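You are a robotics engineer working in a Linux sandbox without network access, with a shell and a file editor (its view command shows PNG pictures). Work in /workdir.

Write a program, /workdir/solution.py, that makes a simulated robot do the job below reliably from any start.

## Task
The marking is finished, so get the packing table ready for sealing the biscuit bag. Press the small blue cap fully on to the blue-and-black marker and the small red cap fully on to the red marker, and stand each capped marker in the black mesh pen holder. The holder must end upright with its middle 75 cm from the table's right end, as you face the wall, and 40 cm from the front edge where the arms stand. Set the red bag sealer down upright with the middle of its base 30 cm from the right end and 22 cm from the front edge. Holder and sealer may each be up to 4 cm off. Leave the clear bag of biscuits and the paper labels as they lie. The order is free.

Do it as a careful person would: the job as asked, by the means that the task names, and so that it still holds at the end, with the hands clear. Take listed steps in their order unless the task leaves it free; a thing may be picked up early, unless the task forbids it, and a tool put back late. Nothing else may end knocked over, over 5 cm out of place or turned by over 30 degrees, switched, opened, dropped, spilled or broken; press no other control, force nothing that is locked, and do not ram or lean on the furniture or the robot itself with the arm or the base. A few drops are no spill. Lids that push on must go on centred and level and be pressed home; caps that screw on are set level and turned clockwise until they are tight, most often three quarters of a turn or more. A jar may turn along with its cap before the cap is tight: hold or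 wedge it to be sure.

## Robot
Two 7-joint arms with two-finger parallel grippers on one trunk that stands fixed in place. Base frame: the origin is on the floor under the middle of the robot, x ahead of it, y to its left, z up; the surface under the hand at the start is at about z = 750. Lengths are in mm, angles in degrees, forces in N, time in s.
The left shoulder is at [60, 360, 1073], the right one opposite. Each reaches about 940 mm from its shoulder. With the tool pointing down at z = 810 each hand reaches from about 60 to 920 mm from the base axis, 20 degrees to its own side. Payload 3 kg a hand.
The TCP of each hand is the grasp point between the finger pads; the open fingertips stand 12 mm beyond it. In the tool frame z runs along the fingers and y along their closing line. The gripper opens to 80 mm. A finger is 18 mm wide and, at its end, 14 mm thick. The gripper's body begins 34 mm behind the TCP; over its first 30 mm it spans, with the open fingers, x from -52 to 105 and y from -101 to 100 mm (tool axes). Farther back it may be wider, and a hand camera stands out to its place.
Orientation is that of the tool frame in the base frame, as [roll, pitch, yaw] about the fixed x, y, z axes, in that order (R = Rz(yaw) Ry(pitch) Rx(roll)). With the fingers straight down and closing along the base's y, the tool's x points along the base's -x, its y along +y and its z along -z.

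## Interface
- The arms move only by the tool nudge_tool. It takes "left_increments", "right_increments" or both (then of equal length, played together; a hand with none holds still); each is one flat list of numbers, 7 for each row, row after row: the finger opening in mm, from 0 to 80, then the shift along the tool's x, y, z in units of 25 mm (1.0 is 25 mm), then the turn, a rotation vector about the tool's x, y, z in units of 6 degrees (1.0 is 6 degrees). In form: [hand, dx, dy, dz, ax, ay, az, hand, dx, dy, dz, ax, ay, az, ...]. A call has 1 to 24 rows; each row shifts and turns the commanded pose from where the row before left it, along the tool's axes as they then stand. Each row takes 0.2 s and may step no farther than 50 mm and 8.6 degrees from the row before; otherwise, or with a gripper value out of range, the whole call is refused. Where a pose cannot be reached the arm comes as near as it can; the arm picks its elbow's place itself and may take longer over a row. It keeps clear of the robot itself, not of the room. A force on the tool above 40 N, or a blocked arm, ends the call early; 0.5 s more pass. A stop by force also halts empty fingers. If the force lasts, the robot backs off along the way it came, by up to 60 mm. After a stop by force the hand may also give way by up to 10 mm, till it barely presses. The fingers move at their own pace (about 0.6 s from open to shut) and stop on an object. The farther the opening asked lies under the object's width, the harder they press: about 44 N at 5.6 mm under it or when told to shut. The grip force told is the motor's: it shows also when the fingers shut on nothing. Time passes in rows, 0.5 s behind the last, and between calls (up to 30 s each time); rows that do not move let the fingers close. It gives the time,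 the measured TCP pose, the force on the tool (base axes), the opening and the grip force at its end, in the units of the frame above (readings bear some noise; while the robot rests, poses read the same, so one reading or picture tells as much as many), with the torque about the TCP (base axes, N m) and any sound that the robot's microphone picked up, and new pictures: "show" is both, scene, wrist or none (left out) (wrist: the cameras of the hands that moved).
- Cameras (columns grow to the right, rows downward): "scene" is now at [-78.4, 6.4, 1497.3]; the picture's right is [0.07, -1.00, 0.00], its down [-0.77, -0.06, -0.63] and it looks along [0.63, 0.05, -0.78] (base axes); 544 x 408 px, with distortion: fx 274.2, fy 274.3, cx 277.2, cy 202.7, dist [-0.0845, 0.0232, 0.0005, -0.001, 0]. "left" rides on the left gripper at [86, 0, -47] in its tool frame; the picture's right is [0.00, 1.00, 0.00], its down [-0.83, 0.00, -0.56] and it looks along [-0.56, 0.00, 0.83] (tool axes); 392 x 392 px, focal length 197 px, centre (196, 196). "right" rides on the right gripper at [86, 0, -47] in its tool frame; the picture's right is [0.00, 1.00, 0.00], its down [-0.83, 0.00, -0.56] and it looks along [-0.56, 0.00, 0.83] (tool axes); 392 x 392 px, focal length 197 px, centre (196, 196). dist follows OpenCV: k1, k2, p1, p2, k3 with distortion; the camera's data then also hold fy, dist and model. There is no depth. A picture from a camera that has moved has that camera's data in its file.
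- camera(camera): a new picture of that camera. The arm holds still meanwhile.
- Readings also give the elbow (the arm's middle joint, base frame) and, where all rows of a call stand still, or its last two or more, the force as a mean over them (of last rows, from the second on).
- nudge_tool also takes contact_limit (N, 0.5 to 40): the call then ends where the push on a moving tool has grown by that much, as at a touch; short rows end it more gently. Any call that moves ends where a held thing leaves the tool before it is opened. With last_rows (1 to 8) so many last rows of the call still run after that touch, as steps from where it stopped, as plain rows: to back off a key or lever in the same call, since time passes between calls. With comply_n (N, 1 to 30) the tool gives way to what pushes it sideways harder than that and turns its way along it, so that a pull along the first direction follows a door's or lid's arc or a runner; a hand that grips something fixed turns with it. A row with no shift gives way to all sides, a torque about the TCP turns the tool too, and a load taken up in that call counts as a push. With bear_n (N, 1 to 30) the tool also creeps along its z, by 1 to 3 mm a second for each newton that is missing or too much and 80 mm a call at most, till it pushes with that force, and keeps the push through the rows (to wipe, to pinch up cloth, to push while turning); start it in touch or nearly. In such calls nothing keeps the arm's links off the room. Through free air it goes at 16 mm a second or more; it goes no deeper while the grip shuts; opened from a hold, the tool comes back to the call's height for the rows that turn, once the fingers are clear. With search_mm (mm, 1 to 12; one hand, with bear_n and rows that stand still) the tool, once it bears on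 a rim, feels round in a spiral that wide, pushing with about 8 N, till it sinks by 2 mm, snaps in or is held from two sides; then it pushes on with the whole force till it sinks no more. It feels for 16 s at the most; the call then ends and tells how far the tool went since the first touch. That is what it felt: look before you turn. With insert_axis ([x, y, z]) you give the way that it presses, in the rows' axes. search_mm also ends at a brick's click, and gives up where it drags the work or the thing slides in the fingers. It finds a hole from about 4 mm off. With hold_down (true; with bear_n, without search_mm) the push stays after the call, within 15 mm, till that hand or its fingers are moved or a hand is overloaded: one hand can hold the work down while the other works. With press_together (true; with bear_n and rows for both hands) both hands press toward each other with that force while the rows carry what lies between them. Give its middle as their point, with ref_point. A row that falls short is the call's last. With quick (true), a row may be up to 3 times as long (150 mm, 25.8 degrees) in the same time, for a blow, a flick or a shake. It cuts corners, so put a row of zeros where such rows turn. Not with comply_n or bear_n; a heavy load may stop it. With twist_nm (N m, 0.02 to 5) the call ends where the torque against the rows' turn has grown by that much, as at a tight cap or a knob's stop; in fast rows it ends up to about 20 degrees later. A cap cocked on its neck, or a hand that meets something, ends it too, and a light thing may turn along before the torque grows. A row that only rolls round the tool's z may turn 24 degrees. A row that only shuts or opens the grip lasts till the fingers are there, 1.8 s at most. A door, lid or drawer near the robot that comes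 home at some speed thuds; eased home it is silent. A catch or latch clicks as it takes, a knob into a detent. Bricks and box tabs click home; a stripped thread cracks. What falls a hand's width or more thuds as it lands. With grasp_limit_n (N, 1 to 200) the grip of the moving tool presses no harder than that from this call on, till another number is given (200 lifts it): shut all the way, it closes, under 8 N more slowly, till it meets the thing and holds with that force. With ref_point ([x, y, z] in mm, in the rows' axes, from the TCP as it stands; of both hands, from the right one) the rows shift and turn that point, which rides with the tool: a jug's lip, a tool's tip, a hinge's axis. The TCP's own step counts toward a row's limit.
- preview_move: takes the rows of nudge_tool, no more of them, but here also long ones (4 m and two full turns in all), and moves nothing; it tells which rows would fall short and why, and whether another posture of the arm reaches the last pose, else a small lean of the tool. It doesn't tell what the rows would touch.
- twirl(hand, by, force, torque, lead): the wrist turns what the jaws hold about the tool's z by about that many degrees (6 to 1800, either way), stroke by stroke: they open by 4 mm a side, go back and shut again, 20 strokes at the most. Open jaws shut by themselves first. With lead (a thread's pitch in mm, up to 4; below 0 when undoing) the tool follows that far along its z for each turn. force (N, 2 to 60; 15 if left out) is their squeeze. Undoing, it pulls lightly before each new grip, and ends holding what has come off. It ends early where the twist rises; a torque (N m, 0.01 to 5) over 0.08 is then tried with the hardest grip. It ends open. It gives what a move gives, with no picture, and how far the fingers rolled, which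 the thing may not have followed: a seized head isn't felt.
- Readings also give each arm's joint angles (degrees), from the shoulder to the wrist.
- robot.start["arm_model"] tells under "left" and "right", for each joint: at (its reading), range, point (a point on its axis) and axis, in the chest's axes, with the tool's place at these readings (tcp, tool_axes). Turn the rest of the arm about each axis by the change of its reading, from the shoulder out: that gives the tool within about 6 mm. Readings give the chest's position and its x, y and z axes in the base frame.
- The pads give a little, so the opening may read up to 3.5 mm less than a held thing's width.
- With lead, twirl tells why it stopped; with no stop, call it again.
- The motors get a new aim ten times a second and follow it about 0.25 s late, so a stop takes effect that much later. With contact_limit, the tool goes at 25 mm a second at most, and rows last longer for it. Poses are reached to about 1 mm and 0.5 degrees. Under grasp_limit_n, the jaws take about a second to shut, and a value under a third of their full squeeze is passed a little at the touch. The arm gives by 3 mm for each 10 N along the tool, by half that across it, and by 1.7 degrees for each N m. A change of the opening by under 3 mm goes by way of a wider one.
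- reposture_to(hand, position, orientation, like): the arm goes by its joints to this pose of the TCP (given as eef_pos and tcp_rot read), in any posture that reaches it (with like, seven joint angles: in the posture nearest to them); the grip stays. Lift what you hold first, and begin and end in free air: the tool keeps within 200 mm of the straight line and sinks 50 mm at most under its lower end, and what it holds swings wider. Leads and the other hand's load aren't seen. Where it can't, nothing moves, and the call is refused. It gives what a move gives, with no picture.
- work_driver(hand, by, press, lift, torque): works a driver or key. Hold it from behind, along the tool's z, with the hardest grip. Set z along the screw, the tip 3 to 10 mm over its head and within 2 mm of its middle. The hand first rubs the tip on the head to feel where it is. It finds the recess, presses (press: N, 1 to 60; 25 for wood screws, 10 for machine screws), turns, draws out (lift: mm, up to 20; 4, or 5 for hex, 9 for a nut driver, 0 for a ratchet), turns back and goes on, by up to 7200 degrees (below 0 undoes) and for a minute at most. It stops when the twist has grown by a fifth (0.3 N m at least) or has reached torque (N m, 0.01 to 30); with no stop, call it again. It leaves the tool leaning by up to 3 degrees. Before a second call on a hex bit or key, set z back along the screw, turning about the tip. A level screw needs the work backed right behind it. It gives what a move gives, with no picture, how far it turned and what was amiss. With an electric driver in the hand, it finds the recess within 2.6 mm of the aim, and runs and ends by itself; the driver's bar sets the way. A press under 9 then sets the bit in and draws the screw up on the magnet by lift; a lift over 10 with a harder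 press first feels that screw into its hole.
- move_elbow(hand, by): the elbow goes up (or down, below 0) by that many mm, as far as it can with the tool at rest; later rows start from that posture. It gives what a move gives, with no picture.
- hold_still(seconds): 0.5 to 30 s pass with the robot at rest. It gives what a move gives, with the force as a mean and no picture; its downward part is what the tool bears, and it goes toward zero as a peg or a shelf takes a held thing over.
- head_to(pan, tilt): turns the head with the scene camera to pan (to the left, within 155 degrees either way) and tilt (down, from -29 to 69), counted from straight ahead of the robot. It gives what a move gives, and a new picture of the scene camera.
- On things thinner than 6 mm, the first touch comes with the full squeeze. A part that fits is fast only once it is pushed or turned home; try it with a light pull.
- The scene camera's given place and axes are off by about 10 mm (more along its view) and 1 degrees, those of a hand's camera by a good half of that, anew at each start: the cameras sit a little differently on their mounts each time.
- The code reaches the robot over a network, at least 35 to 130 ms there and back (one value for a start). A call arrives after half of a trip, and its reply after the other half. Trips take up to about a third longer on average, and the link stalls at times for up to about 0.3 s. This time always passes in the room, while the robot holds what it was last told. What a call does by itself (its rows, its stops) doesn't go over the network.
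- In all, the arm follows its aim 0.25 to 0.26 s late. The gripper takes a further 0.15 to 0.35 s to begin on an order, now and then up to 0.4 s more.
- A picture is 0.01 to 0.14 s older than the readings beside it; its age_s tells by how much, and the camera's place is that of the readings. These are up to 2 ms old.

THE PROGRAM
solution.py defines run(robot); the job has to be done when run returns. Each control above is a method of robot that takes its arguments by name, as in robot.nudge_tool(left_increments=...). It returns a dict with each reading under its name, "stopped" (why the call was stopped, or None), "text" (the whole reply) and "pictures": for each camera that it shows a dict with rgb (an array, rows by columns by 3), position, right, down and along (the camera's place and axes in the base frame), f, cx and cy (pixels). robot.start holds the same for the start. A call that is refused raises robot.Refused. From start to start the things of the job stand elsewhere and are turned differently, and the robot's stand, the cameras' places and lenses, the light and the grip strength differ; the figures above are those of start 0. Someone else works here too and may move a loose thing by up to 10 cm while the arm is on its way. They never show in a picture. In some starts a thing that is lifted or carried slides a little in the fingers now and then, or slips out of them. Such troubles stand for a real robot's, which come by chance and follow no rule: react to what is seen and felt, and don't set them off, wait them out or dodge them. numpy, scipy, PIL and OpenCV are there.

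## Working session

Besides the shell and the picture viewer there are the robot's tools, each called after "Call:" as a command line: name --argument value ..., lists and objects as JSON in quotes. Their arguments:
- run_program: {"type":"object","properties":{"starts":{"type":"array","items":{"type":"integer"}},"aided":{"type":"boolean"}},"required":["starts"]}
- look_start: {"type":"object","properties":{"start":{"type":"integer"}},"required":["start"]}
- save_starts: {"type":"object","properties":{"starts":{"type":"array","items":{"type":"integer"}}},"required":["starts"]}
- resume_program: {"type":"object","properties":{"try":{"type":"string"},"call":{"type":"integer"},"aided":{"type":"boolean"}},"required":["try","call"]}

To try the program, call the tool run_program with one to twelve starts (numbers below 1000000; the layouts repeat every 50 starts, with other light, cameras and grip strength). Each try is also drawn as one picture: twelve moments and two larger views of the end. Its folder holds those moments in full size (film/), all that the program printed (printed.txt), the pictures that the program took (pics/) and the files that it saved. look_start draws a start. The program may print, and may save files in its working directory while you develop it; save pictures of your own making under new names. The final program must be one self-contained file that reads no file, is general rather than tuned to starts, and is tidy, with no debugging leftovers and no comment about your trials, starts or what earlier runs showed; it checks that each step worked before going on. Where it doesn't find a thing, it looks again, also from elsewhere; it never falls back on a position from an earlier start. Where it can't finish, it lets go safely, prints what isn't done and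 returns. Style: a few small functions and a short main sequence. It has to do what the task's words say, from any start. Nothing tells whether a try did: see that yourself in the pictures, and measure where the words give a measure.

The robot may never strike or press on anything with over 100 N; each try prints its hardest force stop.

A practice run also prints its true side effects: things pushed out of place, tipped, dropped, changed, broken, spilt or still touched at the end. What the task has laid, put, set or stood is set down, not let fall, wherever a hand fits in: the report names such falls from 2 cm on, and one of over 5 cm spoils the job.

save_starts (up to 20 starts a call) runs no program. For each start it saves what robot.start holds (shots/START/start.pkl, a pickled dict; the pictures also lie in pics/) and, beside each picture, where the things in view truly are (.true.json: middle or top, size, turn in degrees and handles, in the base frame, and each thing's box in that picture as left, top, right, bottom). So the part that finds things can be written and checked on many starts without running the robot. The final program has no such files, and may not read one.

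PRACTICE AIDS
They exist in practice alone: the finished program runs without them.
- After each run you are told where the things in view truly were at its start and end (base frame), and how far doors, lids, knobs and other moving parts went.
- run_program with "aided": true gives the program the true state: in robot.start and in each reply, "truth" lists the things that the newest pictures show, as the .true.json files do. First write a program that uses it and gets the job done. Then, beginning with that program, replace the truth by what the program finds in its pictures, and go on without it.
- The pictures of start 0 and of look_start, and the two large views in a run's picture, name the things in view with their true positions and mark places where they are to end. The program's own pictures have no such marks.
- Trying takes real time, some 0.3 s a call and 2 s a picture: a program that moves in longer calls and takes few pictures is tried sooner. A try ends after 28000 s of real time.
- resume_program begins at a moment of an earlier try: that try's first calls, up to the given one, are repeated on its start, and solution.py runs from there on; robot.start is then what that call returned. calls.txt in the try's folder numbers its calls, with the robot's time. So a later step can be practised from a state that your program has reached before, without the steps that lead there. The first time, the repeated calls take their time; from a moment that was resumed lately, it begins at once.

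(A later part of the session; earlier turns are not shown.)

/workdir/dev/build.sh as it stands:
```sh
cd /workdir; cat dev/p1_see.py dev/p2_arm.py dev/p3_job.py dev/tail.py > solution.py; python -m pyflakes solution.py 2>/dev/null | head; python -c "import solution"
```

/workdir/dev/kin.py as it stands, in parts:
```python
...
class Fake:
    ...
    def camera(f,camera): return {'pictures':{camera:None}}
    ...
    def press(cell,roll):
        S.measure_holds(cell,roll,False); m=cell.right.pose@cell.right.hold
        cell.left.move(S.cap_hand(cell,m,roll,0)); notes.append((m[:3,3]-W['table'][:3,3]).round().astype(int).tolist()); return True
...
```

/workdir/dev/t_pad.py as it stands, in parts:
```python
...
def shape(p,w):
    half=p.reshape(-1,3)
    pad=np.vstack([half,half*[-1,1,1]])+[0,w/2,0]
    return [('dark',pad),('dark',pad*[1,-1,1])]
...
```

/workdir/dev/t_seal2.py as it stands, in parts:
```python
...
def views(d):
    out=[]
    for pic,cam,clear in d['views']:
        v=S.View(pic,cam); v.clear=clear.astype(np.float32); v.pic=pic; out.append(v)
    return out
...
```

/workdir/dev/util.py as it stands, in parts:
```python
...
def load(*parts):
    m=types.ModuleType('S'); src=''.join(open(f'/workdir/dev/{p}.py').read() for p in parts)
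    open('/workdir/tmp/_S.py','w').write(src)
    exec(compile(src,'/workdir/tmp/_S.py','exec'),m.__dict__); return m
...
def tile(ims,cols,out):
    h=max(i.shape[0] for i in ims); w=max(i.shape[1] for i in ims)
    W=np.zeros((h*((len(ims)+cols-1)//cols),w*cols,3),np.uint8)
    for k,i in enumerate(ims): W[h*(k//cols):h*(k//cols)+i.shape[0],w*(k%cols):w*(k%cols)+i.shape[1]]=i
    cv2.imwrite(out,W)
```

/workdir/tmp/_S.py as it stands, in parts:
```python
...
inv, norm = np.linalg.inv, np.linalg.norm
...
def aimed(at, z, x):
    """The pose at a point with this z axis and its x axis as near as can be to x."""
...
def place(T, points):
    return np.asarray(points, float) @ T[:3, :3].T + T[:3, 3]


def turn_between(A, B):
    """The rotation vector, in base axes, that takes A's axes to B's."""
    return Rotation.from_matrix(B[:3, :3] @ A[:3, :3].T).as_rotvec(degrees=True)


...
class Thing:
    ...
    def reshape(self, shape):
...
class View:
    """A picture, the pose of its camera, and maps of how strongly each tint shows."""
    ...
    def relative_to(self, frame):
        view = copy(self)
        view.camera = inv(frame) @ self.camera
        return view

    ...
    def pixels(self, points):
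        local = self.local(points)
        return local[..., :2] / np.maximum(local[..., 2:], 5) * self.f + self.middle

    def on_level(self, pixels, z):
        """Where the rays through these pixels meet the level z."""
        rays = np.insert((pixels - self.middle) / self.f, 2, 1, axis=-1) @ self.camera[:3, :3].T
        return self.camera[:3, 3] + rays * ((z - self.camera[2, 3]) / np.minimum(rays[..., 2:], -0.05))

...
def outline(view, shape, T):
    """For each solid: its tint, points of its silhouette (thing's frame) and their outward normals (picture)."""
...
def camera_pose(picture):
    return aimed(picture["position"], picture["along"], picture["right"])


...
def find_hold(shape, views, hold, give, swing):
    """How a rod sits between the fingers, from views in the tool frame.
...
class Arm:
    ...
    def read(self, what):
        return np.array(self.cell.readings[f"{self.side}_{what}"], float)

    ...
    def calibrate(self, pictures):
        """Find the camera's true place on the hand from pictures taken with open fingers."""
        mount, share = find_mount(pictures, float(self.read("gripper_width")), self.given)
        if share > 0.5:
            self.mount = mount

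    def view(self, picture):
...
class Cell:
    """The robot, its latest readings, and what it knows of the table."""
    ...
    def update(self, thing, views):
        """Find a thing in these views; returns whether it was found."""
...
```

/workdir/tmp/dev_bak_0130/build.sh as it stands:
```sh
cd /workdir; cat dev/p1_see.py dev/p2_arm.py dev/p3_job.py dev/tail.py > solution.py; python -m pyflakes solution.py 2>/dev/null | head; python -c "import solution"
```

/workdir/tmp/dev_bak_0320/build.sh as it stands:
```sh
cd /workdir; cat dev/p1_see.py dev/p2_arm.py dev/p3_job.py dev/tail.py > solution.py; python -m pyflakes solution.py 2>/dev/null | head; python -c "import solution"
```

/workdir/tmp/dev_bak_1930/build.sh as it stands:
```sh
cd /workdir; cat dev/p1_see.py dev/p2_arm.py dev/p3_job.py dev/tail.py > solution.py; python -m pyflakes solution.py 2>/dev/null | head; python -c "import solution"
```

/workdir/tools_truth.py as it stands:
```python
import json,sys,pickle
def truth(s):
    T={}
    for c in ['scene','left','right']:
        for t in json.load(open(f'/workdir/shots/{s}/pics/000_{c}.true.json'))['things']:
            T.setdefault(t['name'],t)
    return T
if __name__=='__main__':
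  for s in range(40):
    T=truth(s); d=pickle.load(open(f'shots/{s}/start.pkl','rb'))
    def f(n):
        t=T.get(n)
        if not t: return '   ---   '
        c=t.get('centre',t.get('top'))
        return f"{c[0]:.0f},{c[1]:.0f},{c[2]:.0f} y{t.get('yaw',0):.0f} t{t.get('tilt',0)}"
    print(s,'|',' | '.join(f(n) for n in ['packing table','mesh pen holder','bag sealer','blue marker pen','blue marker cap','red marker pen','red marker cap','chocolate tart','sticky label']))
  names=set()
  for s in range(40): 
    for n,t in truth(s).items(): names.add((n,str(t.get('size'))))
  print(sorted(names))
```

View /workdir/tmp/f.png

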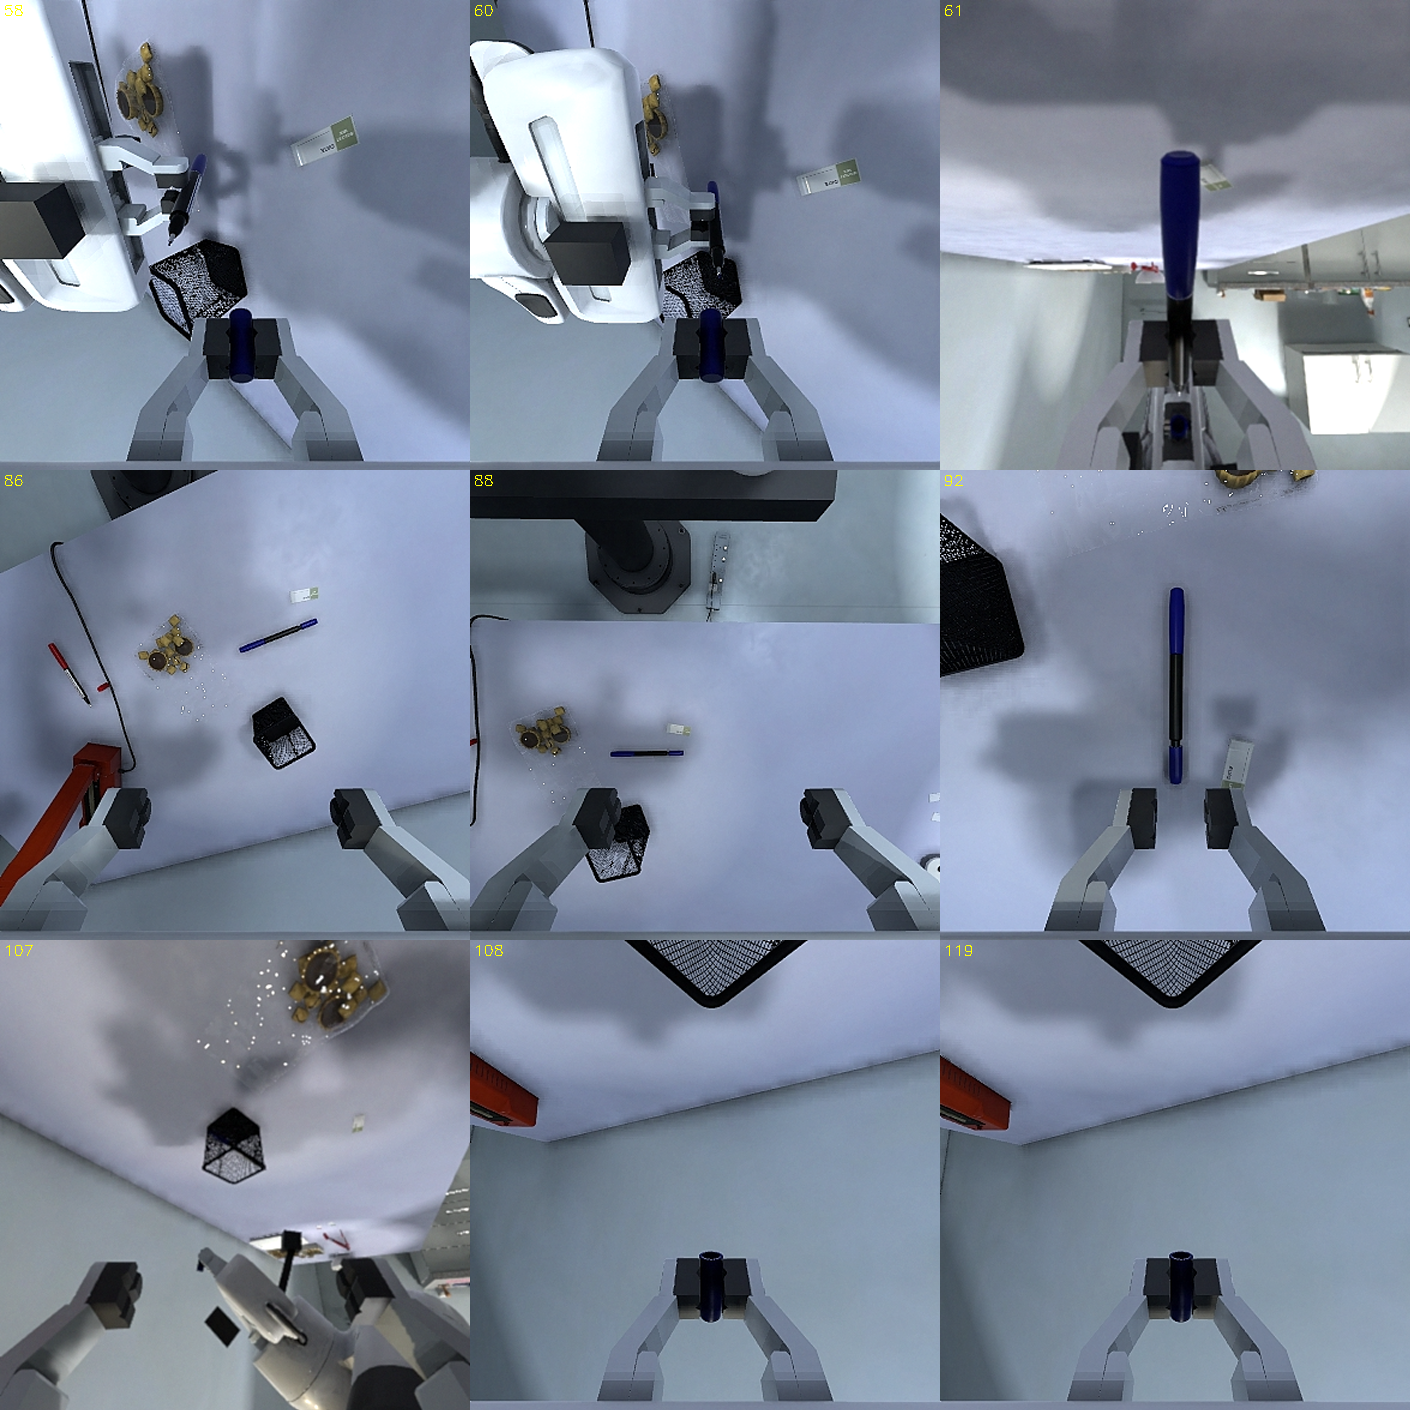

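```bash
cd /workdir; cat > solution.py <<'E'
def run(robot):
    print(robot.start["text"][:1500])
    for t in robot.camera(camera="left").get("truth") or []:
        if "blue" in t["name"]: print(t)
E
```

```text
(no output)
```

Call:
resume_program --try "037_start41" --call 52 --aided true

```text
start 41: the program ran to its end; ended at 109 s after 1 calls; force stops 0; side effects: marker is still touched; marker/cap is still touched; picture: runs/039_start41/film.png
truly, at the start (base frame, mm): mesh pen holder middle [664.0, 332.0, 796.0], turned -75.0 degrees; packing table top [690.0, 50.0, 750.0], turned -90.0 degrees; blue marker pen middle [405.0, 130.0, 755.0], turned -90.0 degrees; red marker pen middle [535.0, -200.0, 755.0], turned -90.0 degrees; bag sealer middle [784.0, -282.0, 789.0], turned -30.0 degrees; sealer arm middle [723.0, -247.0, 919.0], turned to 0.1 degrees (shut 0.0, open 70.0); sticky label middle [570.0, 237.0, 752.0], turned -59.0 degrees; backing paper middle [570.0, 237.0, 750.0], turned -59.0 degrees; blue marker cap middle [600.0, 150.0, 763.0], turned -90.0 degrees; red marker cap middle [570.0, -150.0, 763.0], turned -89.0 degrees; pillow biscuit middle [540.0, 16.0, 767.0], turned 23.0 degrees; chocolate tart middle [554.0, 18.0, 756.0], turned -72.0 degrees; pillow biscuit middle [509.0, 21.0, 755.0], turned -69.0 degrees; pillow biscuit middle [527.0, 15.0, 755.0], turned 16.0 degrees; pillow biscuit middle [587.0, 4.0, 755.0], turned -52.0 degrees; pillow biscuit middle [534.0, -6.0, 765.0], turned 32.0 degrees
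truly, at the end (base frame, mm): mesh pen holder middle [748.0, 131.0, 796.0], turned -75.0 degrees; blue marker pen middle [593.0, 184.0, 834.0], turned 178.0 degrees; red marker pen middle [535.0, -200.0, 755.0], turned -90.0 degrees; bag sealer middle [784.0, -282.0, 789.0], turned -30.0 degrees; blue marker cap middle [593.0, 239.0, 881.0], turned -61.0 degrees; sticky label middle [570.0, 237.0, 752.0], turned -59.0 degrees; backing paper middle [570.0, 237.0, 750.0], turned -59.0 degrees; chocolate tart middle [554.0, 18.0, 756.0], turned -72.0 degrees; pillow biscuit middle [540.0, 16.0, 767.0], turned 23.0 degrees; pillow biscuit middle [587.0, 4.0, 755.0], turned -52.0 degrees; pillow biscuit middle [527.0, 15.0, 755.0], turned 16.0 degrees; pillow biscuit middle [509.0, 21.0, 755.0], turned -69.0 degrees; biscuit bag middle [607.0, 1.0, 755.0]; pillow biscuit middle [572.0, -5.0, 755.0], turned -2.0 degrees; pillow biscuit middle [532.0, 0.0, 755.0], turned 27.0 degrees; pillow biscuit middle [534.0, -6.0, 765.0], turned 32.0 degrees
truly, parts that move: sealer arm turns from 0 (shut) to 70 (open) degrees: 0.1 at the start, 0.1 to 0.1 on the way, 0.1 at the end
clock: 108.9
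left_eef_pos: [592.7, 242.3, 884.2]
left_tcp_rot: [-134.5, 0.4, 179.4]
left_force: [-0.4, 1.9, 1.3]
left_ft_torque: [-0.02, -0.01, 0.02]
left_gripper_width: 8.9
left_grip_force: 27.0
left_joint angles: [-30.5, 23.2, 33.7, 126.8, 49.9, 45.2, -39.6]
left_elbow: [245.9, 415.6, 1337.1]
right_eef_pos: [592.6, 179.6, 840.3]
right_tcp_rot: [-179.6, 45.3, -89.7]
right_force: [-0.4, -1.5, -1.5]
right_ft_torque: [-0.01, -0.06, 0.06]
right_gripper_width: 8.6
right_grip_force: 27.2
right_joint angles: [27.4, 48.5, 19.6, 91.1, 59.5, 23.5, -105.3]
right_elbow: [302.6, -201.3, 1221.6]
left joints allow a turn about the tool's z of: [240.0, -160.0]
chest position: [-0.0, 0.1, 1073.0]
chest axes: [[1.0, 0.0, 0.0], [0.0, 1.0, 0.0], [0.0, 0.0, 1.0]]
head pan, tilt: [6.2, 40.4]
stopped in row 9 (left hand): the force on the tool changed by as much as was asked; the commanded pose now lies on the row's line, as far along as the tool got
{'name': 'blue marker pen', 'centre': [593.0, 184.0, 834.0], 'size': [11.0, 10.0, 130.0], 'yaw': 178.0, 'tilt': 45, 'foot_top_z': [784.0, 884.0]}
{'name': 'blue marker cap', 'centre': [593.0, 239.0, 881.0], 'size': [10.0, 10.0, 27.0], 'yaw': -61.0, 'tilt': 46, 'foot_top_z': [867.0, 895.0]}
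```

Call:
resume_program --try "037_start41" --call 53 --aided true

```text
start 41: the program ran to its end; ended at 120 s after 1 calls; force stops 0; side effects: marker is still touched; marker/cap is still touched; picture: runs/040_start41/film.png
truly, at the start (base frame, mm): mesh pen holder middle [664.0, 332.0, 796.0], turned -75.0 degrees; packing table top [690.0, 50.0, 750.0], turned -90.0 degrees; blue marker pen middle [405.0, 130.0, 755.0], turned -90.0 degrees; red marker pen middle [535.0, -200.0, 755.0], turned -90.0 degrees; bag sealer middle [784.0, -282.0, 789.0], turned -30.0 degrees; sealer arm middle [723.0, -247.0, 919.0], turned to 0.1 degrees (shut 0.0, open 70.0); sticky label middle [570.0, 237.0, 752.0], turned -59.0 degrees; backing paper middle [570.0, 237.0, 750.0], turned -59.0 degrees; blue marker cap middle [600.0, 150.0, 763.0], turned -90.0 degrees; red marker cap middle [570.0, -150.0, 763.0], turned -89.0 degrees; pillow biscuit middle [540.0, 16.0, 767.0], turned 23.0 degrees; chocolate tart middle [554.0, 18.0, 756.0], turned -72.0 degrees; pillow biscuit middle [509.0, 21.0, 755.0], turned -69.0 degrees; pillow biscuit middle [527.0, 15.0, 755.0], turned 16.0 degrees; pillow biscuit middle [587.0, 4.0, 755.0], turned -52.0 degrees; pillow biscuit middle [534.0, -6.0, 765.0], turned 32.0 degrees
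truly, at the end (base frame, mm): mesh pen holder middle [748.0, 131.0, 796.0], turned -75.0 degrees; blue marker pen middle [592.0, 184.0, 833.0], turned 178.0 degrees; red marker pen middle [535.0, -200.0, 755.0], turned -90.0 degrees; bag sealer middle [784.0, -282.0, 789.0], turned -30.0 degrees; blue marker cap middle [592.0, 239.0, 880.0], turned -61.0 degrees; sticky label middle [570.0, 237.0, 752.0], turned -59.0 degrees; backing paper middle [570.0, 237.0, 750.0], turned -59.0 degrees; chocolate tart middle [554.0, 18.0, 756.0], turned -72.0 degrees; pillow biscuit middle [540.0, 16.0, 767.0], turned 23.0 degrees; pillow biscuit middle [587.0, 4.0, 755.0], turned -52.0 degrees; pillow biscuit middle [527.0, 15.0, 755.0], turned 16.0 degrees; pillow biscuit middle [509.0, 21.0, 755.0], turned -69.0 degrees; biscuit bag middle [607.0, 1.0, 755.0]; pillow biscuit middle [572.0, -5.0, 755.0], turned -2.0 degrees; pillow biscuit middle [532.0, 0.0, 755.0], turned 27.0 degrees; pillow biscuit middle [534.0, -6.0, 765.0], turned 32.0 degrees
truly, parts that move: sealer arm turns from 0 (shut) to 70 (open) degrees: 0.1 at the start, 0.1 to 0.1 on the way, 0.1 at the end
clock: 120.0
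left_eef_pos: [592.1, 242.3, 883.3]
left_tcp_rot: [-134.5, 0.4, 179.4]
left_force: [-1.2, 1.5, 1.3]
left_ft_torque: [-0.04, -0.01, 0.01]
left_gripper_width: 8.9
left_grip_force: 27.0
left_joint angles: [-30.5, 23.2, 33.6, 126.9, 50.0, 45.2, -39.8]
left_elbow: [245.9, 415.6, 1336.1]
right_eef_pos: [592.3, 179.3, 839.8]
right_tcp_rot: [-179.6, 45.2, -89.7]
right_force: [0.2, -1.1, -1.6]
right_ft_torque: [-0.02, -0.04, 0.01]
right_gripper_width: 8.6
right_grip_force: 27.2
right_joint angles: [27.4, 48.5, 19.6, 91.2, 59.5, 23.4, -105.3]
right_elbow: [302.6, -201.3, 1221.6]
left joints allow a turn about the tool's z of: [240.0, -160.0]
chest position: [-0.0, 0.2, 1073.0]
chest axes: [[1.0, 0.0, 0.0], [0.0, 1.0, -0.0001], [0.0, 0.0001, 1.0]]
head pan, tilt: [6.2, 40.4]
stopped in row 2 (left hand): the force on the tool changed by as much as was asked; the commanded pose now lies on the row's line, as far along as the tool got
{'name': 'blue marker pen', 'centre': [592.0, 184.0, 833.0], 'size': [11.0, 10.0, 130.0], 'yaw': 178.0, 'tilt': 45, 'foot_top_z': [783.0, 883.0]}
{'name': 'blue marker cap', 'centre': [592.0, 239.0, 880.0], 'size': [10.0, 10.0, 27.0], 'yaw': -61.0, 'tilt': 46, 'foot_top_z': [866.0, 894.0]}
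```

```bash
cd /workdir; cat > solution.py <<'E'
def run(robot):
    for line in robot.start["text"].splitlines():
        if not any(w in line for w in ("elbow", "joint", "chest", "head")): print(line)
    for t in robot.camera(camera="left").get("truth") or []:
        if "blue" in t["name"]: print(t)
E
sed -n 40,56p runs/040_start41/calls.txt; ls runs/040_start41 runs/040_start41/pics; python - <<'E'
import json
for n in ('045_left','058_left','060_left','061_right'):
    print(n,open(f'/workdir/runs/037_start41/pics/{n}.json').read())
E
```

```text
40 88.4 s nudge_tool
41 91.4 s nudge_tool
42 96.7 s nudge_tool
43 97.7 s nudge_tool
44 97.8 s camera
45 99.0 s nudge_tool
46 99.1 s camera
47 99.3 s camera
48 100.6 s nudge_tool
49 101.4 s nudge_tool
50 102.3 s nudge_tool
51 104.3 s nudge_tool
52 108.9 s nudge_tool
53 120.0 s nudge_tool
54 120.2 s camera
runs/040_start41:
calls.txt
film
film.png
pics
printed.txt
solution.py

runs/040_start41/pics:
072_left.json
072_left.png
045_left {"position": [519.2, 178.7, 885.8], "right": [0.3433, 0.9392, -0.0048], "down": [0.7787, -0.2819, 0.5605], "along": [0.5251, -0.1961, -0.8282], "f": 197.1, "cx": 196.0, "cy": 196.0, "age_s": 0.132}
058_left {"position": [535.9, 315.4, 912.6], "right": [0.0023, 0.71, -0.7042], "down": [0.8328, 0.3886, 0.3945], "along": [0.5537, -0.5873, -0.5903], "f": 197.1, "cx": 196.0, "cy": 196.0, "age_s": 0.11}
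060_left {"position": [506.8, 296.0, 945.1], "right": [0.0018, 0.7089, -0.7053], "down": [0.8308, 0.3916, 0.3956], "along": [0.5566, -0.5868, -0.5882], "f": 197.1, "cx": 196.0, "cy": 196.0, "age_s": 0.113}
061_right {"position": [589.9, 89.7, 816.1], "right": [-1.0, 0.0056, -0.0015], "down": [-0.0004, 0.1849, 0.9828], "along": [0.0057, 0.9827, -0.1849], "f": 197.1, "cx": 196.0, "cy": 196.0, "age_s": 0.122}
```

Call:
resume_program --try "037_start41" --call 51 --aided true

```text
start 41: the program ran to its end; ended at 107 s after 1 calls; force stops 0; side effects: marker is still touched; marker/cap is still touched; picture: runs/041_start41/film.png
truly, at the start (base frame, mm): mesh pen holder middle [664.0, 332.0, 796.0], turned -75.0 degrees; packing table top [690.0, 50.0, 750.0], turned -90.0 degrees; blue marker pen middle [405.0, 130.0, 755.0], turned -90.0 degrees; red marker pen middle [535.0, -200.0, 755.0], turned -90.0 degrees; bag sealer middle [784.0, -282.0, 789.0], turned -30.0 degrees; sealer arm middle [723.0, -247.0, 919.0], turned to 0.1 degrees (shut 0.0, open 70.0); sticky label middle [570.0, 237.0, 752.0], turned -59.0 degrees; backing paper middle [570.0, 237.0, 750.0], turned -59.0 degrees; blue marker cap middle [600.0, 150.0, 763.0], turned -90.0 degrees; red marker cap middle [570.0, -150.0, 763.0], turned -89.0 degrees; pillow biscuit middle [540.0, 16.0, 767.0], turned 23.0 degrees; chocolate tart middle [554.0, 18.0, 756.0], turned -72.0 degrees; pillow biscuit middle [509.0, 21.0, 755.0], turned -69.0 degrees; pillow biscuit middle [527.0, 15.0, 755.0], turned 16.0 degrees; pillow biscuit middle [587.0, 4.0, 755.0], turned -52.0 degrees; pillow biscuit middle [534.0, -6.0, 765.0], turned 32.0 degrees
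truly, at the end (base frame, mm): mesh pen holder middle [748.0, 131.0, 796.0], turned -75.0 degrees; blue marker pen middle [592.0, 189.0, 839.0], turned 179.0 degrees; red marker pen middle [535.0, -200.0, 755.0], turned -90.0 degrees; bag sealer middle [784.0, -282.0, 789.0], turned -30.0 degrees; blue marker cap middle [592.0, 244.0, 887.0], turned -62.0 degrees; sticky label middle [570.0, 237.0, 752.0], turned -59.0 degrees; backing paper middle [570.0, 237.0, 750.0], turned -59.0 degrees; chocolate tart middle [554.0, 18.0, 756.0], turned -72.0 degrees; pillow biscuit middle [540.0, 16.0, 767.0], turned 23.0 degrees; pillow biscuit middle [587.0, 4.0, 755.0], turned -52.0 degrees; pillow biscuit middle [527.0, 15.0, 755.0], turned 16.0 degrees; pillow biscuit middle [509.0, 21.0, 755.0], turned -69.0 degrees; biscuit bag middle [607.0, 1.0, 755.0]; pillow biscuit middle [572.0, -5.0, 755.0], turned -2.0 degrees; pillow biscuit middle [532.0, 0.0, 755.0], turned 27.0 degrees; pillow biscuit middle [534.0, -6.0, 765.0], turned 32.0 degrees
truly, parts that move: sealer arm turns from 0 (shut) to 70 (open) degrees: 0.1 at the start, 0.1 to 0.1 on the way, 0.1 at the end
clock: 106.4
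left_eef_pos: [592.3, 247.3, 890.2]
left_tcp_rot: [-134.5, 0.6, 179.0]
left_force: [-1.3, 0.7, 0.6]
left_ft_torque: [-0.02, 0.0, 0.01]
left_gripper_width: 8.9
left_grip_force: 27.0
right_eef_pos: [591.7, 184.8, 846.1]
right_tcp_rot: [-179.3, 45.7, -89.3]
right_force: [0.5, -0.4, -0.7]
right_ft_torque: [-0.01, -0.03, 0.01]
right_gripper_width: 8.6
right_grip_force: 27.2
stopped in row 7 (left hand): the force on the tool changed by as much as was asked; the commanded pose now lies on the row's line, as far along as the tool got
{'name': 'blue marker pen', 'centre': [592.0, 189.0, 839.0], 'size': [11.0, 10.0, 130.0], 'yaw': 179.0, 'tilt': 44, 'foot_top_z': [789.0, 890.0]}
{'name': 'blue marker cap', 'centre': [592.0, 244.0, 887.0], 'size': [10.0, 10.0, 27.0], 'yaw': -62.0, 'tilt': 45, 'foot_top_z': [872.0, 901.0]}
```

```bash
cd /workdir; paste <(sed -n 1,53p runs/037_start41/calls.txt) <(sed -n 1,53p runs/039_start41/calls.txt) <(sed -n 1,53p runs/041_start41/calls.txt) | sed 's/nudge_tool/n/g' | sed -n '1,3p;28,53p'; cd dev; python - <<'E'
from util import *
S=load('p1_see')
for n in (4,7,86,88,92,107,118,129,139,159,163,165):
    f=glob.glob(f'../runs/037_start41/pics/{n:03d}_*.png')[0]; p=json.load(open(f[:-3]+'json')); p['rgb']=cv2.imread(f)[...,::-1]
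    v=S.View(p,S.camera_pose(p)); r,g,b=[p['rgb'][...,k].astype(float)/np.median(p['rgb'][:230,:,k]) for k in range(3)]
    m=(g>1.22*b)&(g>r*0.98); px=np.argwhere(m)[:,::-1].astype(float)
    w=v.on_level(px,752) if len(px) else np.zeros((0,3)); w=w[S.norm(w[:,:2]-[570,237],axis=1)<70]
    print(n,len(w),np.median(w,axis=0).round() if len(w) else '')
E
python - <<'E'
import cv2,numpy as np
a=[cv2.imread(f'/workdir/runs/037_start41/film/{n}.png') for n in ('04_97s','05_129s','06_157s','09_305s')]
print(a[0].shape)
h,w=a[0].shape[:2]
a=[cv2.resize(x[int(h*.35):int(h*.72),int(w*.28):int(w*.68)],None,fx=3,fy=3,interpolation=cv2.INTER_CUBIC) for x in a]
cv2.imwrite('/workdir/tmp/f.png',(np.vstack([np.hstack(a[:2]),np.hstack(a[2:])])*1.5).clip(0,255).astype(np.uint8))
E
```

```text
1 2.7 s n	1 2.7 s n	1 2.7 s n
2 2.8 s camera	2 2.8 s camera	2 2.8 s camera
3 4.9 s n	3 4.9 s n	3 4.9 s n
28 65.3 s n	28 66.6 s n	28 66.6 s n
29 66.7 s n	29 68.0 s n	29 68.0 s n
30 67.9 s n	30 70.0 s n	30 70.0 s n
31 69.1 s n	31 71.3 s n	31 71.3 s n
32 73.5 s n	32 75.8 s n	32 75.8 s n
33 77.2 s n	33 79.3 s n	33 79.3 s n
34 77.3 s camera	34 79.5 s camera	34 79.5 s camera
35 78.5 s n	35 80.8 s n	35 80.8 s n
36 82.7 s n	36 85.1 s n	36 85.1 s n
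37 84.0 s n	37 86.2 s n	37 86.2 s n
38 86.2 s n	38 88.3 s n	38 88.3 s n
39 87.5 s n	39 89.5 s n	39 89.5 s n
40 88.4 s n	40 90.4 s n	40 90.4 s n
41 91.4 s n	41 93.4 s n	41 93.4 s n
42 96.7 s n	42 98.1 s n	42 98.1 s n
43 97.7 s n	43 99.1 s n	43 99.1 s n
44 97.8 s camera	44 99.2 s camera	44 99.2 s camera
45 99.0 s n	45 101.1 s n	45 101.1 s n
46 99.1 s camera	46 101.2 s camera	46 101.2 s camera
47 99.3 s camera	47 101.4 s camera	47 101.4 s camera
48 100.6 s n	48 102.7 s n	48 102.7 s n
49 101.4 s n	49 103.5 s n	49 103.5 s n
50 102.3 s n	50 104.4 s n	50 104.4 s n
51 104.3 s n	51 106.4 s n	51 106.4 s n
52 108.2 s n	52 108.9 s n	52 106.5 s camera
53 121.5 s n	53 109.1 s camera	
(400, 640, 3)Traceback (most recent call last):
  File "<stdin>", line 4, in <module>
NameError: name 'json' is not defined. Did you forget to import 'json'?
```

View /workdir/tmp/f.png

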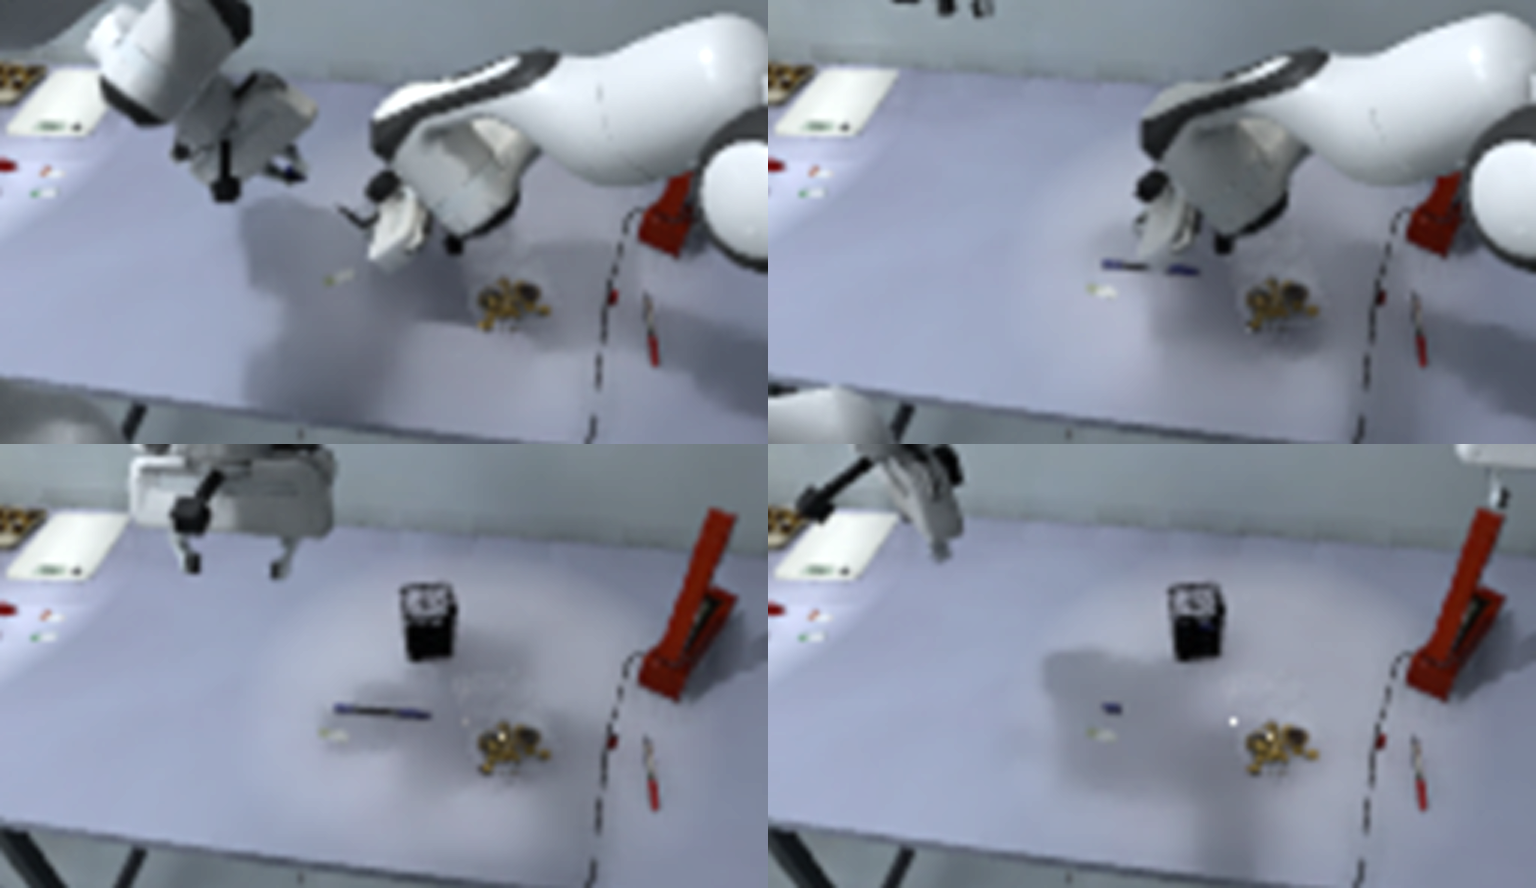

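```bash
cd /workdir/dev; export OMP_NUM_THREADS=1 OPENBLAS_NUM_THREADS=1; cat > t_press.py <<'E'
"""all presses in the logs"""
from util import *
from scipy.spatial.transform import Rotation as Rot
rows=[]
for run in sorted(glob.glob('../runs/02[89]_*')+glob.glob('../runs/03[0-58]_*')):
    try: start,log=pickle.load(open(run+'/log.pkl','rb'))
    except Exception: continue
    prev=None
    for i,(n,k,r) in enumerate(log):
        if n=='camera' or isinstance(r,str): continue
        if n=='nudge_tool' and k.get('contact_limit') in (13,10):
            ax=np.array([0,.7071,.7071]); d=lambda h:(np.array(r[h+'_eef_pos'])-prev[h+'_eef_pos'])@ax
            rows.append((run[8:],i+1,k['contact_limit'],'snap' in r['text'],round(d('left'),1),round(d('right'),1),round(np.array(r['left_force'])@ax,1),round(np.array(r['right_force'])@ax,1),r['left_gripper_width'],r['right_gripper_width'],r['right_grip_force'],len(k['left_increments'])//7,(r['stopped'] or '')[11:17],(prev['stopped'] or '')[11:17]))
        prev=r
print(len(rows))
A=np.array([r[4:11] for r in rows if r[3]],float); print('snap',len(A)); print(np.percentile(A,[0,5,50,95,100],axis=0).round(1))
for r in rows:
    if not r[3] or r[2]==10: print(*r)
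E
python t_press.py | cut -c1-200 | head -70
```

```text
285
snap 162
[[-26.   -7.7  -1.4 -13.2   8.8   8.   19.6]
 [-24.8  -7.4  -0.6 -12.5   9.    8.2  21.8]
 [-22.8  -6.3   0.7  -0.7   9.5   8.5  32.2]
 [-19.5  -4.   12.4   0.6  10.1   8.9  44.8]
 [ -3.8  -2.5  13.2   2.1  10.3   9.5  45.2]]
028_start50 57 10 False -3.1 -2.7 8.1 -7.5 8.8 8.8 26.0 5  row 16
028_start50 114 10 False -3.1 -3.0 1.3 -0.6 9.9 8.5 25.6 5 row 5  row 16
028_start51 102 10 False -3.4 -3.4 1.0 -0.2 9.7 8.3 39.9 6 row 6  row 14
028_start52 127 10 False -3.5 -3.4 6.3 -6.1 9.6 8.8 43.7 4  row 15
028_start53 104 10 False -3.2 -3.0 8.3 -9.4 10.1 8.5 37.0 5  row 15
028_start54 49 10 False -2.8 -3.5 4.9 -6.0 9.5 8.7 22.7 4  row 16
028_start54 93 10 False -4.2 -3.9 -0.4 1.1 10.0 8.5 22.7 6 row 6  row 14
028_start55 108 10 False -3.9 -4.2 0.6 -1.2 10.2 9.0 19.9 5 row 5  row 15
028_start56 54 10 False -3.8 -4.0 7.7 -8.0 9.5 8.9 31.1 4  row 15
028_start56 103 10 False -2.5 -2.5 6.4 -6.2 9.9 8.9 30.1 4  row 15
028_start57 104 10 False -3.3 -3.3 1.1 -0.6 10.1 8.5 23.1 5 row 5  row 15
028_start58 102 10 False -3.5 -3.3 -0.6 -0.0 9.8 8.4 45.0 5 row 5  row 15
028_start59 56 10 False -2.8 -2.5 5.0 -6.2 9.6 8.5 29.2 3  row 15
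028_start59 105 10 False -3.9 -3.7 8.5 -9.0 9.7 9.4 29.1 4  row 16
029_start60 61 10 False -4.4 -4.3 7.0 -7.3 9.4 8.4 26.8 5  row 16
029_start60 111 10 False -2.3 -2.5 -1.0 1.2 10.1 8.9 27.2 6 row 6  row 14
029_start61 104 10 False -4.8 -4.5 9.1 -9.3 10.0 8.7 22.8 5  row 16
029_start62 55 10 False -2.9 -2.8 4.9 -4.8 9.5 8.6 30.3 4  row 15
029_start63 53 10 False -2.8 -2.9 5.3 -6.0 9.5 8.5 30.8 4  row 15
029_start63 101 10 False -3.7 -3.7 8.3 -8.5 9.0 8.7 31.5 5  row 15
029_start64 54 10 False -3.3 -3.2 5.8 -7.4 9.4 8.3 40.1 4  row 16
029_start64 102 10 False -3.6 -3.6 7.1 -7.6 9.7 8.4 39.6 5  row 15
029_start65 95 10 False -3.4 -3.3 0.4 -0.7 9.7 8.8 24.1 5 row 5  row 15
029_start66 77 10 False -3.1 -3.3 4.5 -5.5 9.5 8.2 32.2 4  row 16
029_start66 128 10 False -3.5 -3.0 0.0 0.7 9.8 8.6 32.3 5 row 5  row 15
029_start67 56 10 False -3.5 -3.4 5.7 -5.9 9.3 8.7 36.9 4  row 15
029_start67 103 10 False -3.6 -3.4 -0.7 0.7 9.5 8.4 37.0 5 row 5  row 15
029_start68 52 10 False -3.7 -3.5 7.8 -7.4 9.3 8.4 44.9 4  row 15
029_start68 99 10 False -3.4 -3.3 0.0 0.0 9.6 8.5 44.9 6 row 6  row 14
029_start69 108 10 False -3.7 -3.3 -0.4 0.1 9.8 8.6 22.1 5 row 5  row 16
030_start70 105 10 False -4.7 -4.6 9.6 -9.0 9.8 8.9 25.5 4  row 15
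030_start71 59 10 False -3.1 -3.1 5.8 -6.7 9.3 8.7 27.8 4  row 16
030_start71 117 10 False -3.3 -3.5 -0.5 -1.0 9.9 8.5 27.7 5 row 5  row 15
030_start72 58 10 False -4.7 -4.5 8.5 -8.0 9.2 8.8 28.9 5  row 15
030_start72 108 10 False -3.5 -3.5 8.8 -8.0 9.9 8.7 28.7 4  row 15
030_start73 55 10 False -3.5 -3.5 6.6 -6.6 9.3 8.5 25.2 4  row 16
030_start73 106 10 False -4.7 -4.9 8.6 -8.1 10.1 8.9 24.4 4  row 16
030_start74 52 10 False -4.2 -3.9 7.5 -7.8 9.0 8.5 43.6 4  row 16
030_start74 96 10 False -3.5 -3.1 -0.9 0.4 9.7 8.8 44.2 6 row 6  row 14
030_start75 104 10 False -2.7 -3.0 0.0 -0.2 10.0 8.8 22.7 6 row 6  row 14
030_start76 53 10 False -3.0 -3.2 6.3 -6.5 9.7 8.5 32.2 4  row 16
030_start76 97 10 False -2.9 -2.8 6.1 -6.3 9.9 8.7 32.1 4  row 15
030_start77 59 10 False -4.7 -4.7 8.1 -7.8 9.1 8.4 42.0 4  row 16
030_start77 110 10 False -3.0 -2.5 -0.2 0.6 9.5 8.5 41.6 5 row 5  row 15
030_start78 96 10 False -3.9 -3.6 5.9 -6.9 10.1 8.7 20.5 4  row 15
030_start79 67 10 False -2.9 -3.2 6.2 -6.4 9.5 8.5 41.8 4  row 16
030_start79 115 10 False -3.3 -3.5 7.8 -6.5 9.6 8.4 42.4 4  row 16
031_start80 59 10 False -2.6 -2.5 4.7 -5.5 9.3 8.7 25.3 4  row 15
031_start80 109 13 False -20.9 -4.8 1.4 -1.2 10.3 8.8 25.1 16 row 15 
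031_start80 110 10 True -3.8 -2.5 -0.4 0.6 10.3 8.8 24.5 6 row 6  row 15
031_start81 53 10 False -4.4 -4.1 6.8 -7.2 9.1 8.3 29.5 5  row 15
031_start81 100 10 False -4.9 -4.5 0.6 -0.4 10.2 8.5 28.8 6 row 6  row 14
031_start82 56 10 False -4.7 -4.2 9.7 -9.5 9.3 8.5 38.0 6  row 15
031_start82 103 10 False -4.6 -4.5 7.1 -8.9 9.8 9.3 37.7 5  row 15
031_start83 104 10 False -3.5 -3.6 0.9 -1.1 10.0 8.5 29.2 5 row 5  row 14
031_start84 58 10 False -3.3 -3.0 6.4 -6.0 9.4 8.2 40.1 4  row 16
031_start84 106 10 False -3.7 -3.3 7.6 -7.5 9.3 8.5 39.6 4  row 16
031_start85 101 10 False -3.9 -3.7 0.2 0.1 10.2 8.5 36.2 5 row 5  row 15
031_start86 58 10 False -3.5 -3.3 7.7 -7.2 9.2 8.7 37.9 4  row 16
031_start86 105 10 False -3.5 -3.1 6.8 -7.9 9.6 8.7 38.0 5  row 16
031_start87 107 10 False -2.5 -2.6 6.0 -6.0 9.6 8.5 37.0 4  row 16
031_start88 84 10 False -3.6 -3.6 7.1 -7.3 9.3 8.5 37.7 4  row 16
031_start88 134 10 False -4.5 -4.6 0.1 -0.1 9.5 8.3 37.9 4 row 4  row 15
```

```bash
cd /workdir/dev; export OMP_NUM_THREADS=1 OPENBLAS_NUM_THREADS=1; cat util.py; cat t_hold.py; cat > t_41.py <<'E'
from util import *
import json
S=load('p1_see','p2_arm','p3_job')
start,log=pickle.load(open('../runs/038_start41/log.pkl','rb'))
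def pic(n):
    f=glob.glob(f'../runs/037_start41/pics/{n:03d}_*.png')[0]; p=json.load(open(f[:-3]+'json')); p['rgb']=cv2.imread(f)[...,::-1]; return p
cell=S.Cell(types.SimpleNamespace(start=start)); cell.readings=dict(start); L,R=cell.left,cell.right
L.calibrate([pic(7),pic(10)]); R.calibrate([pic(2),pic(4)])
from scipy.spatial.transform import Rotation as Rot
def setp(arm,p,w):
    T=S.camera_pose(p)@S.inv(arm.given); cell.readings.update({arm.side+'_eef_pos':T[:3,3],arm.side+'_tcp_rot':Rot.from_matrix(T[:3,:3]).as_euler('xyz',True),arm.side+'_gripper_width':w})
setp(R,pic(61),8.6); views=[]
for n in (58,60):
    setp(L,pic(n),8.9); views.append(L.view(pic(n)).relative_to(R.pose))
hold=S.aimed((0,0,7.8),-S.X,np.cross(-S.X,S.Y)); shape=cell.things['blue marker'].shape
print('planned',(S.inv(R.pose)@L.pose)[:3,3])
T=S.find_hold(shape,views,hold,(16,6),21); print(T[:3,3],S.turn_between(hold,T),'tip',S.place(T,S.Z*65),S.find_hold.dbg)
ims=[]
for n,v in zip((58,60),views):
    im=pic(n)['rgb'].astype(float); im=cv2.resize((im/np.median(im)*170).clip(0,255).astype(np.uint8)[...,::-1],None,fx=6,fy=6,interpolation=cv2.INTER_CUBIC)
    for P,c in ((hold,(0,255,0)),(T,(0,0,255))):
        for _,pts,_ in S.outline(v,shape,P):
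            for u in v.pixels(S.place(P,pts)): cv2.circle(im,tuple(((u+.5)*6).astype(int).tolist()),1,c,-1)
    u=((v.pixels(hold[:3,3]))*6).astype(int); ims.append(im[u[1]-300:u[1]+420,u[0]-300:u[0]+300])
cv2.imwrite('../tmp/f.png',np.hstack(ims))
E
python t_41.py
```

```text
import sys,pickle,glob,time,types,numpy as np,cv2
sys.path.insert(0,'/workdir')
from tools_truth import truth
np.set_printoptions(precision=1,suppress=True,linewidth=170)
def load(*parts):
    m=types.ModuleType('S'); src=''.join(open(f'/workdir/dev/{p}.py').read() for p in parts)
    open('/workdir/tmp/_S.py','w').write(src)
    exec(compile(src,'/workdir/tmp/_S.py','exec'),m.__dict__); return m
NAMES={'sealer':'bag sealer','holder':'mesh pen holder','blue marker':'blue marker pen','red marker':'red marker pen','blue cap':'blue marker cap','red cap':'red marker cap'}
def draw(S,view,pic,items,sc=2):
    im=cv2.resize((255*(pic['rgb']/255.)**.7).astype(np.uint8)[...,::-1],None,fx=sc,fy=sc,interpolation=cv2.INTER_CUBIC)
    for shape,T in items:
        for tint,pts,nr in S.outline(view,shape,T):
            for p in view.pixels(S.place(T,pts)): cv2.circle(im,tuple(int(v) for v in (p+.5)*sc),1,(0,255,0),-1)
    return im
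def tile(ims,cols,out):
    h=max(i.shape[0] for i in ims); w=max(i.shape[1] for i in ims)
    W=np.zeros((h*((len(ims)+cols-1)//cols),w*cols,3),np.uint8)
    for k,i in enumerate(ims): W[h*(k//cols):h*(k//cols)+i.shape[0],w*(k%cols):w*(k%cols)+i.shape[1]]=i
    cv2.imwrite(out,W)
"""draw the in-hand views of a run: python dev/t_hold.py RUN"""
from replay import *
ims=[]
def patch(S):
    view=S.Arm.view
    def v(self,pic):
        w=view(self,pic); w.pic=pic; return w
    S.Arm.view=v
    mh=S.measure_hold; last=[None]
    def m(arm,views):
        r=mh(arm,views); c=arm.cell
        if arm is c.right or len(views)==1:
            items=[(a.load.shape,a.pose@a.hold) for a in (c.left,c.right) if a.load]
            for w in views:
                im=draw(S,w,w.pic,items,3); raw=draw(S,w,w.pic,[],3)
                p=(w.pixels(S.place(c.left.pose,(0,0,40)))*3).astype(int).clip(300,392*3-300)
                ims.append(np.hstack([x[p[1]-300:p[1]+300,p[0]-150:p[0]+150] for x in (raw,im)]))
        return r
    S.measure_hold=m
replay(sys.argv[1],patch)
sel=[int(x) for x in sys.argv[2:]] or range(len(ims))
tile([ims[i] for i in sel],3,'tmp/h.png')
planned [-102.6   -1.2    7.6]
[ 2.   0.  12.1] [0.  0.6 0. ] tip [-63.    0.   12.8] (np.float64(0.88), 121)
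```

View /workdir/tmp/f.png

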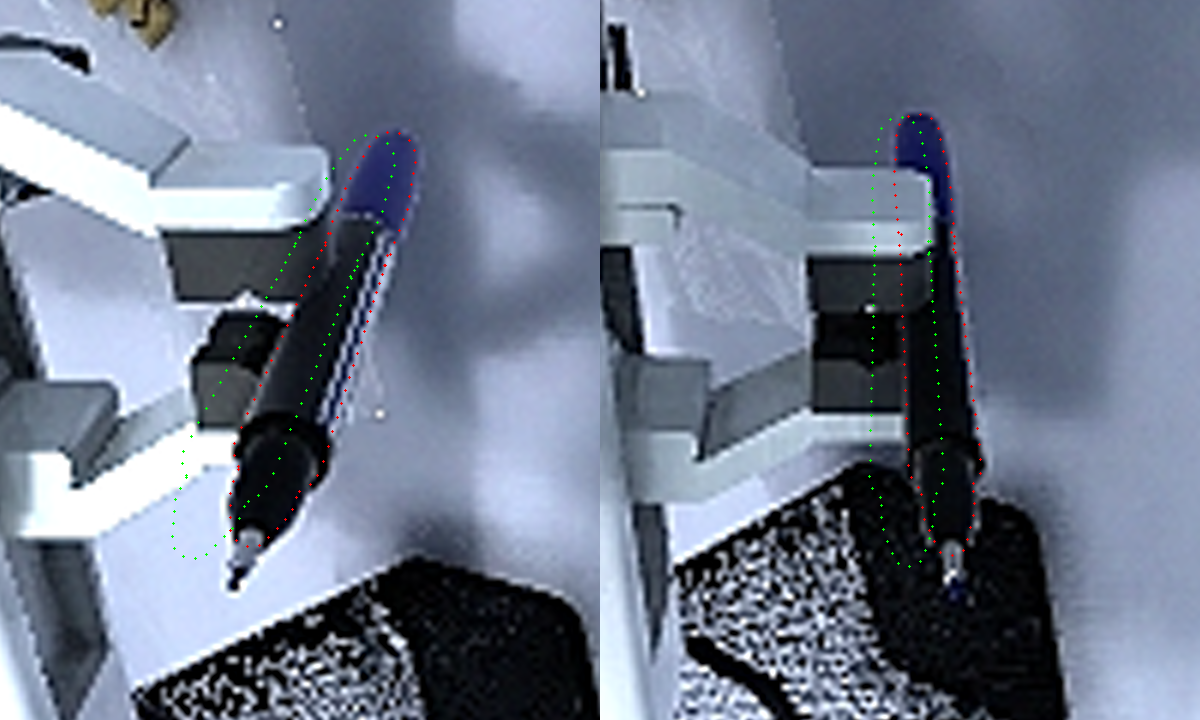

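```bash
cd /workdir/dev; export OMP_NUM_THREADS=1 OPENBLAS_NUM_THREADS=1; sh build.sh
cat > t_green.py <<'E'
from util import *
S=load('p1_see','p2_arm','p3_job')
out=[]
for run in sorted(glob.glob('../runs/02[89]_*')+glob.glob('../runs/03[0-58]_*')):
    try: start,log=pickle.load(open(run+'/log.pkl','rb'))
    except Exception: continue
    s=int(run.split('start')[-1])%50
    if s>=40: continue
    c=np.array(truth(s)['packing table']['top'])-[340,670,0]; lab=c+[220,857,0]
    pics=[list(r['pictures'].values())[0] for n,k,r in log if n=='camera'][:4]
    out.append((run[8:],c,lab,pics))
pickle.dump(out,open('../tmp/green.pkl','wb'))
ims=[]
for run,c,lab,pics in out[::4]:
    p=pics[2]; v=S.View(p,S.camera_pose(p)); u=v.pixels(lab).astype(int)
    rgb=cv2.GaussianBlur(p['rgb'].astype(np.float32),(0,0),0.6); rgb/=np.median(rgb[:235].reshape(-1,3),axis=0)+1
    w=rgb[u[1]-20:u[1]+20,u[0]-25:u[0]+25]; k=np.unravel_index((w[...,1]/w[...,2]).argmax(),w.shape[:2]); print(run,(w[k]*100).round(),end=' | ')
    ims.append(cv2.resize((w[...,::-1]*140).clip(0,255).astype(np.uint8),None,fx=4,fy=4,interpolation=cv2.INTER_NEAREST))
tile(ims,7,'../tmp/f.png')
E
python t_green.py
```

```text
028_start50 [108. 111.  86.] | 028_start54 [96. 99. 77.] | 028_start58 [108. 111.  86.] | 029_start62 [94. 96. 72.] | 029_start66 [ 99. 101.  78.] | 030_start70 [103. 107.  84.] | 030_start74 [114. 116.  93.] | 030_start78 [91. 95. 72.] | 031_start82 [125. 125. 102.] | 031_start86 [101. 101.  77.] | 032_start10028 [106. 108.  85.] | 032_start4409 [100. 102.  79.] | 032_start8822 [ 98. 102.  79.] | 033_start332581 [ 99. 101.  78.] | 033_start499509 [94. 98. 75.] | 034_start116705 [100. 103.  79.] | 034_start45314 [104. 108.  83.] | 034_start689787 [89. 92. 69.] | 035_start511477 [114. 118.  94.] |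 035_start592207 [104. 105.  82.] | 
```

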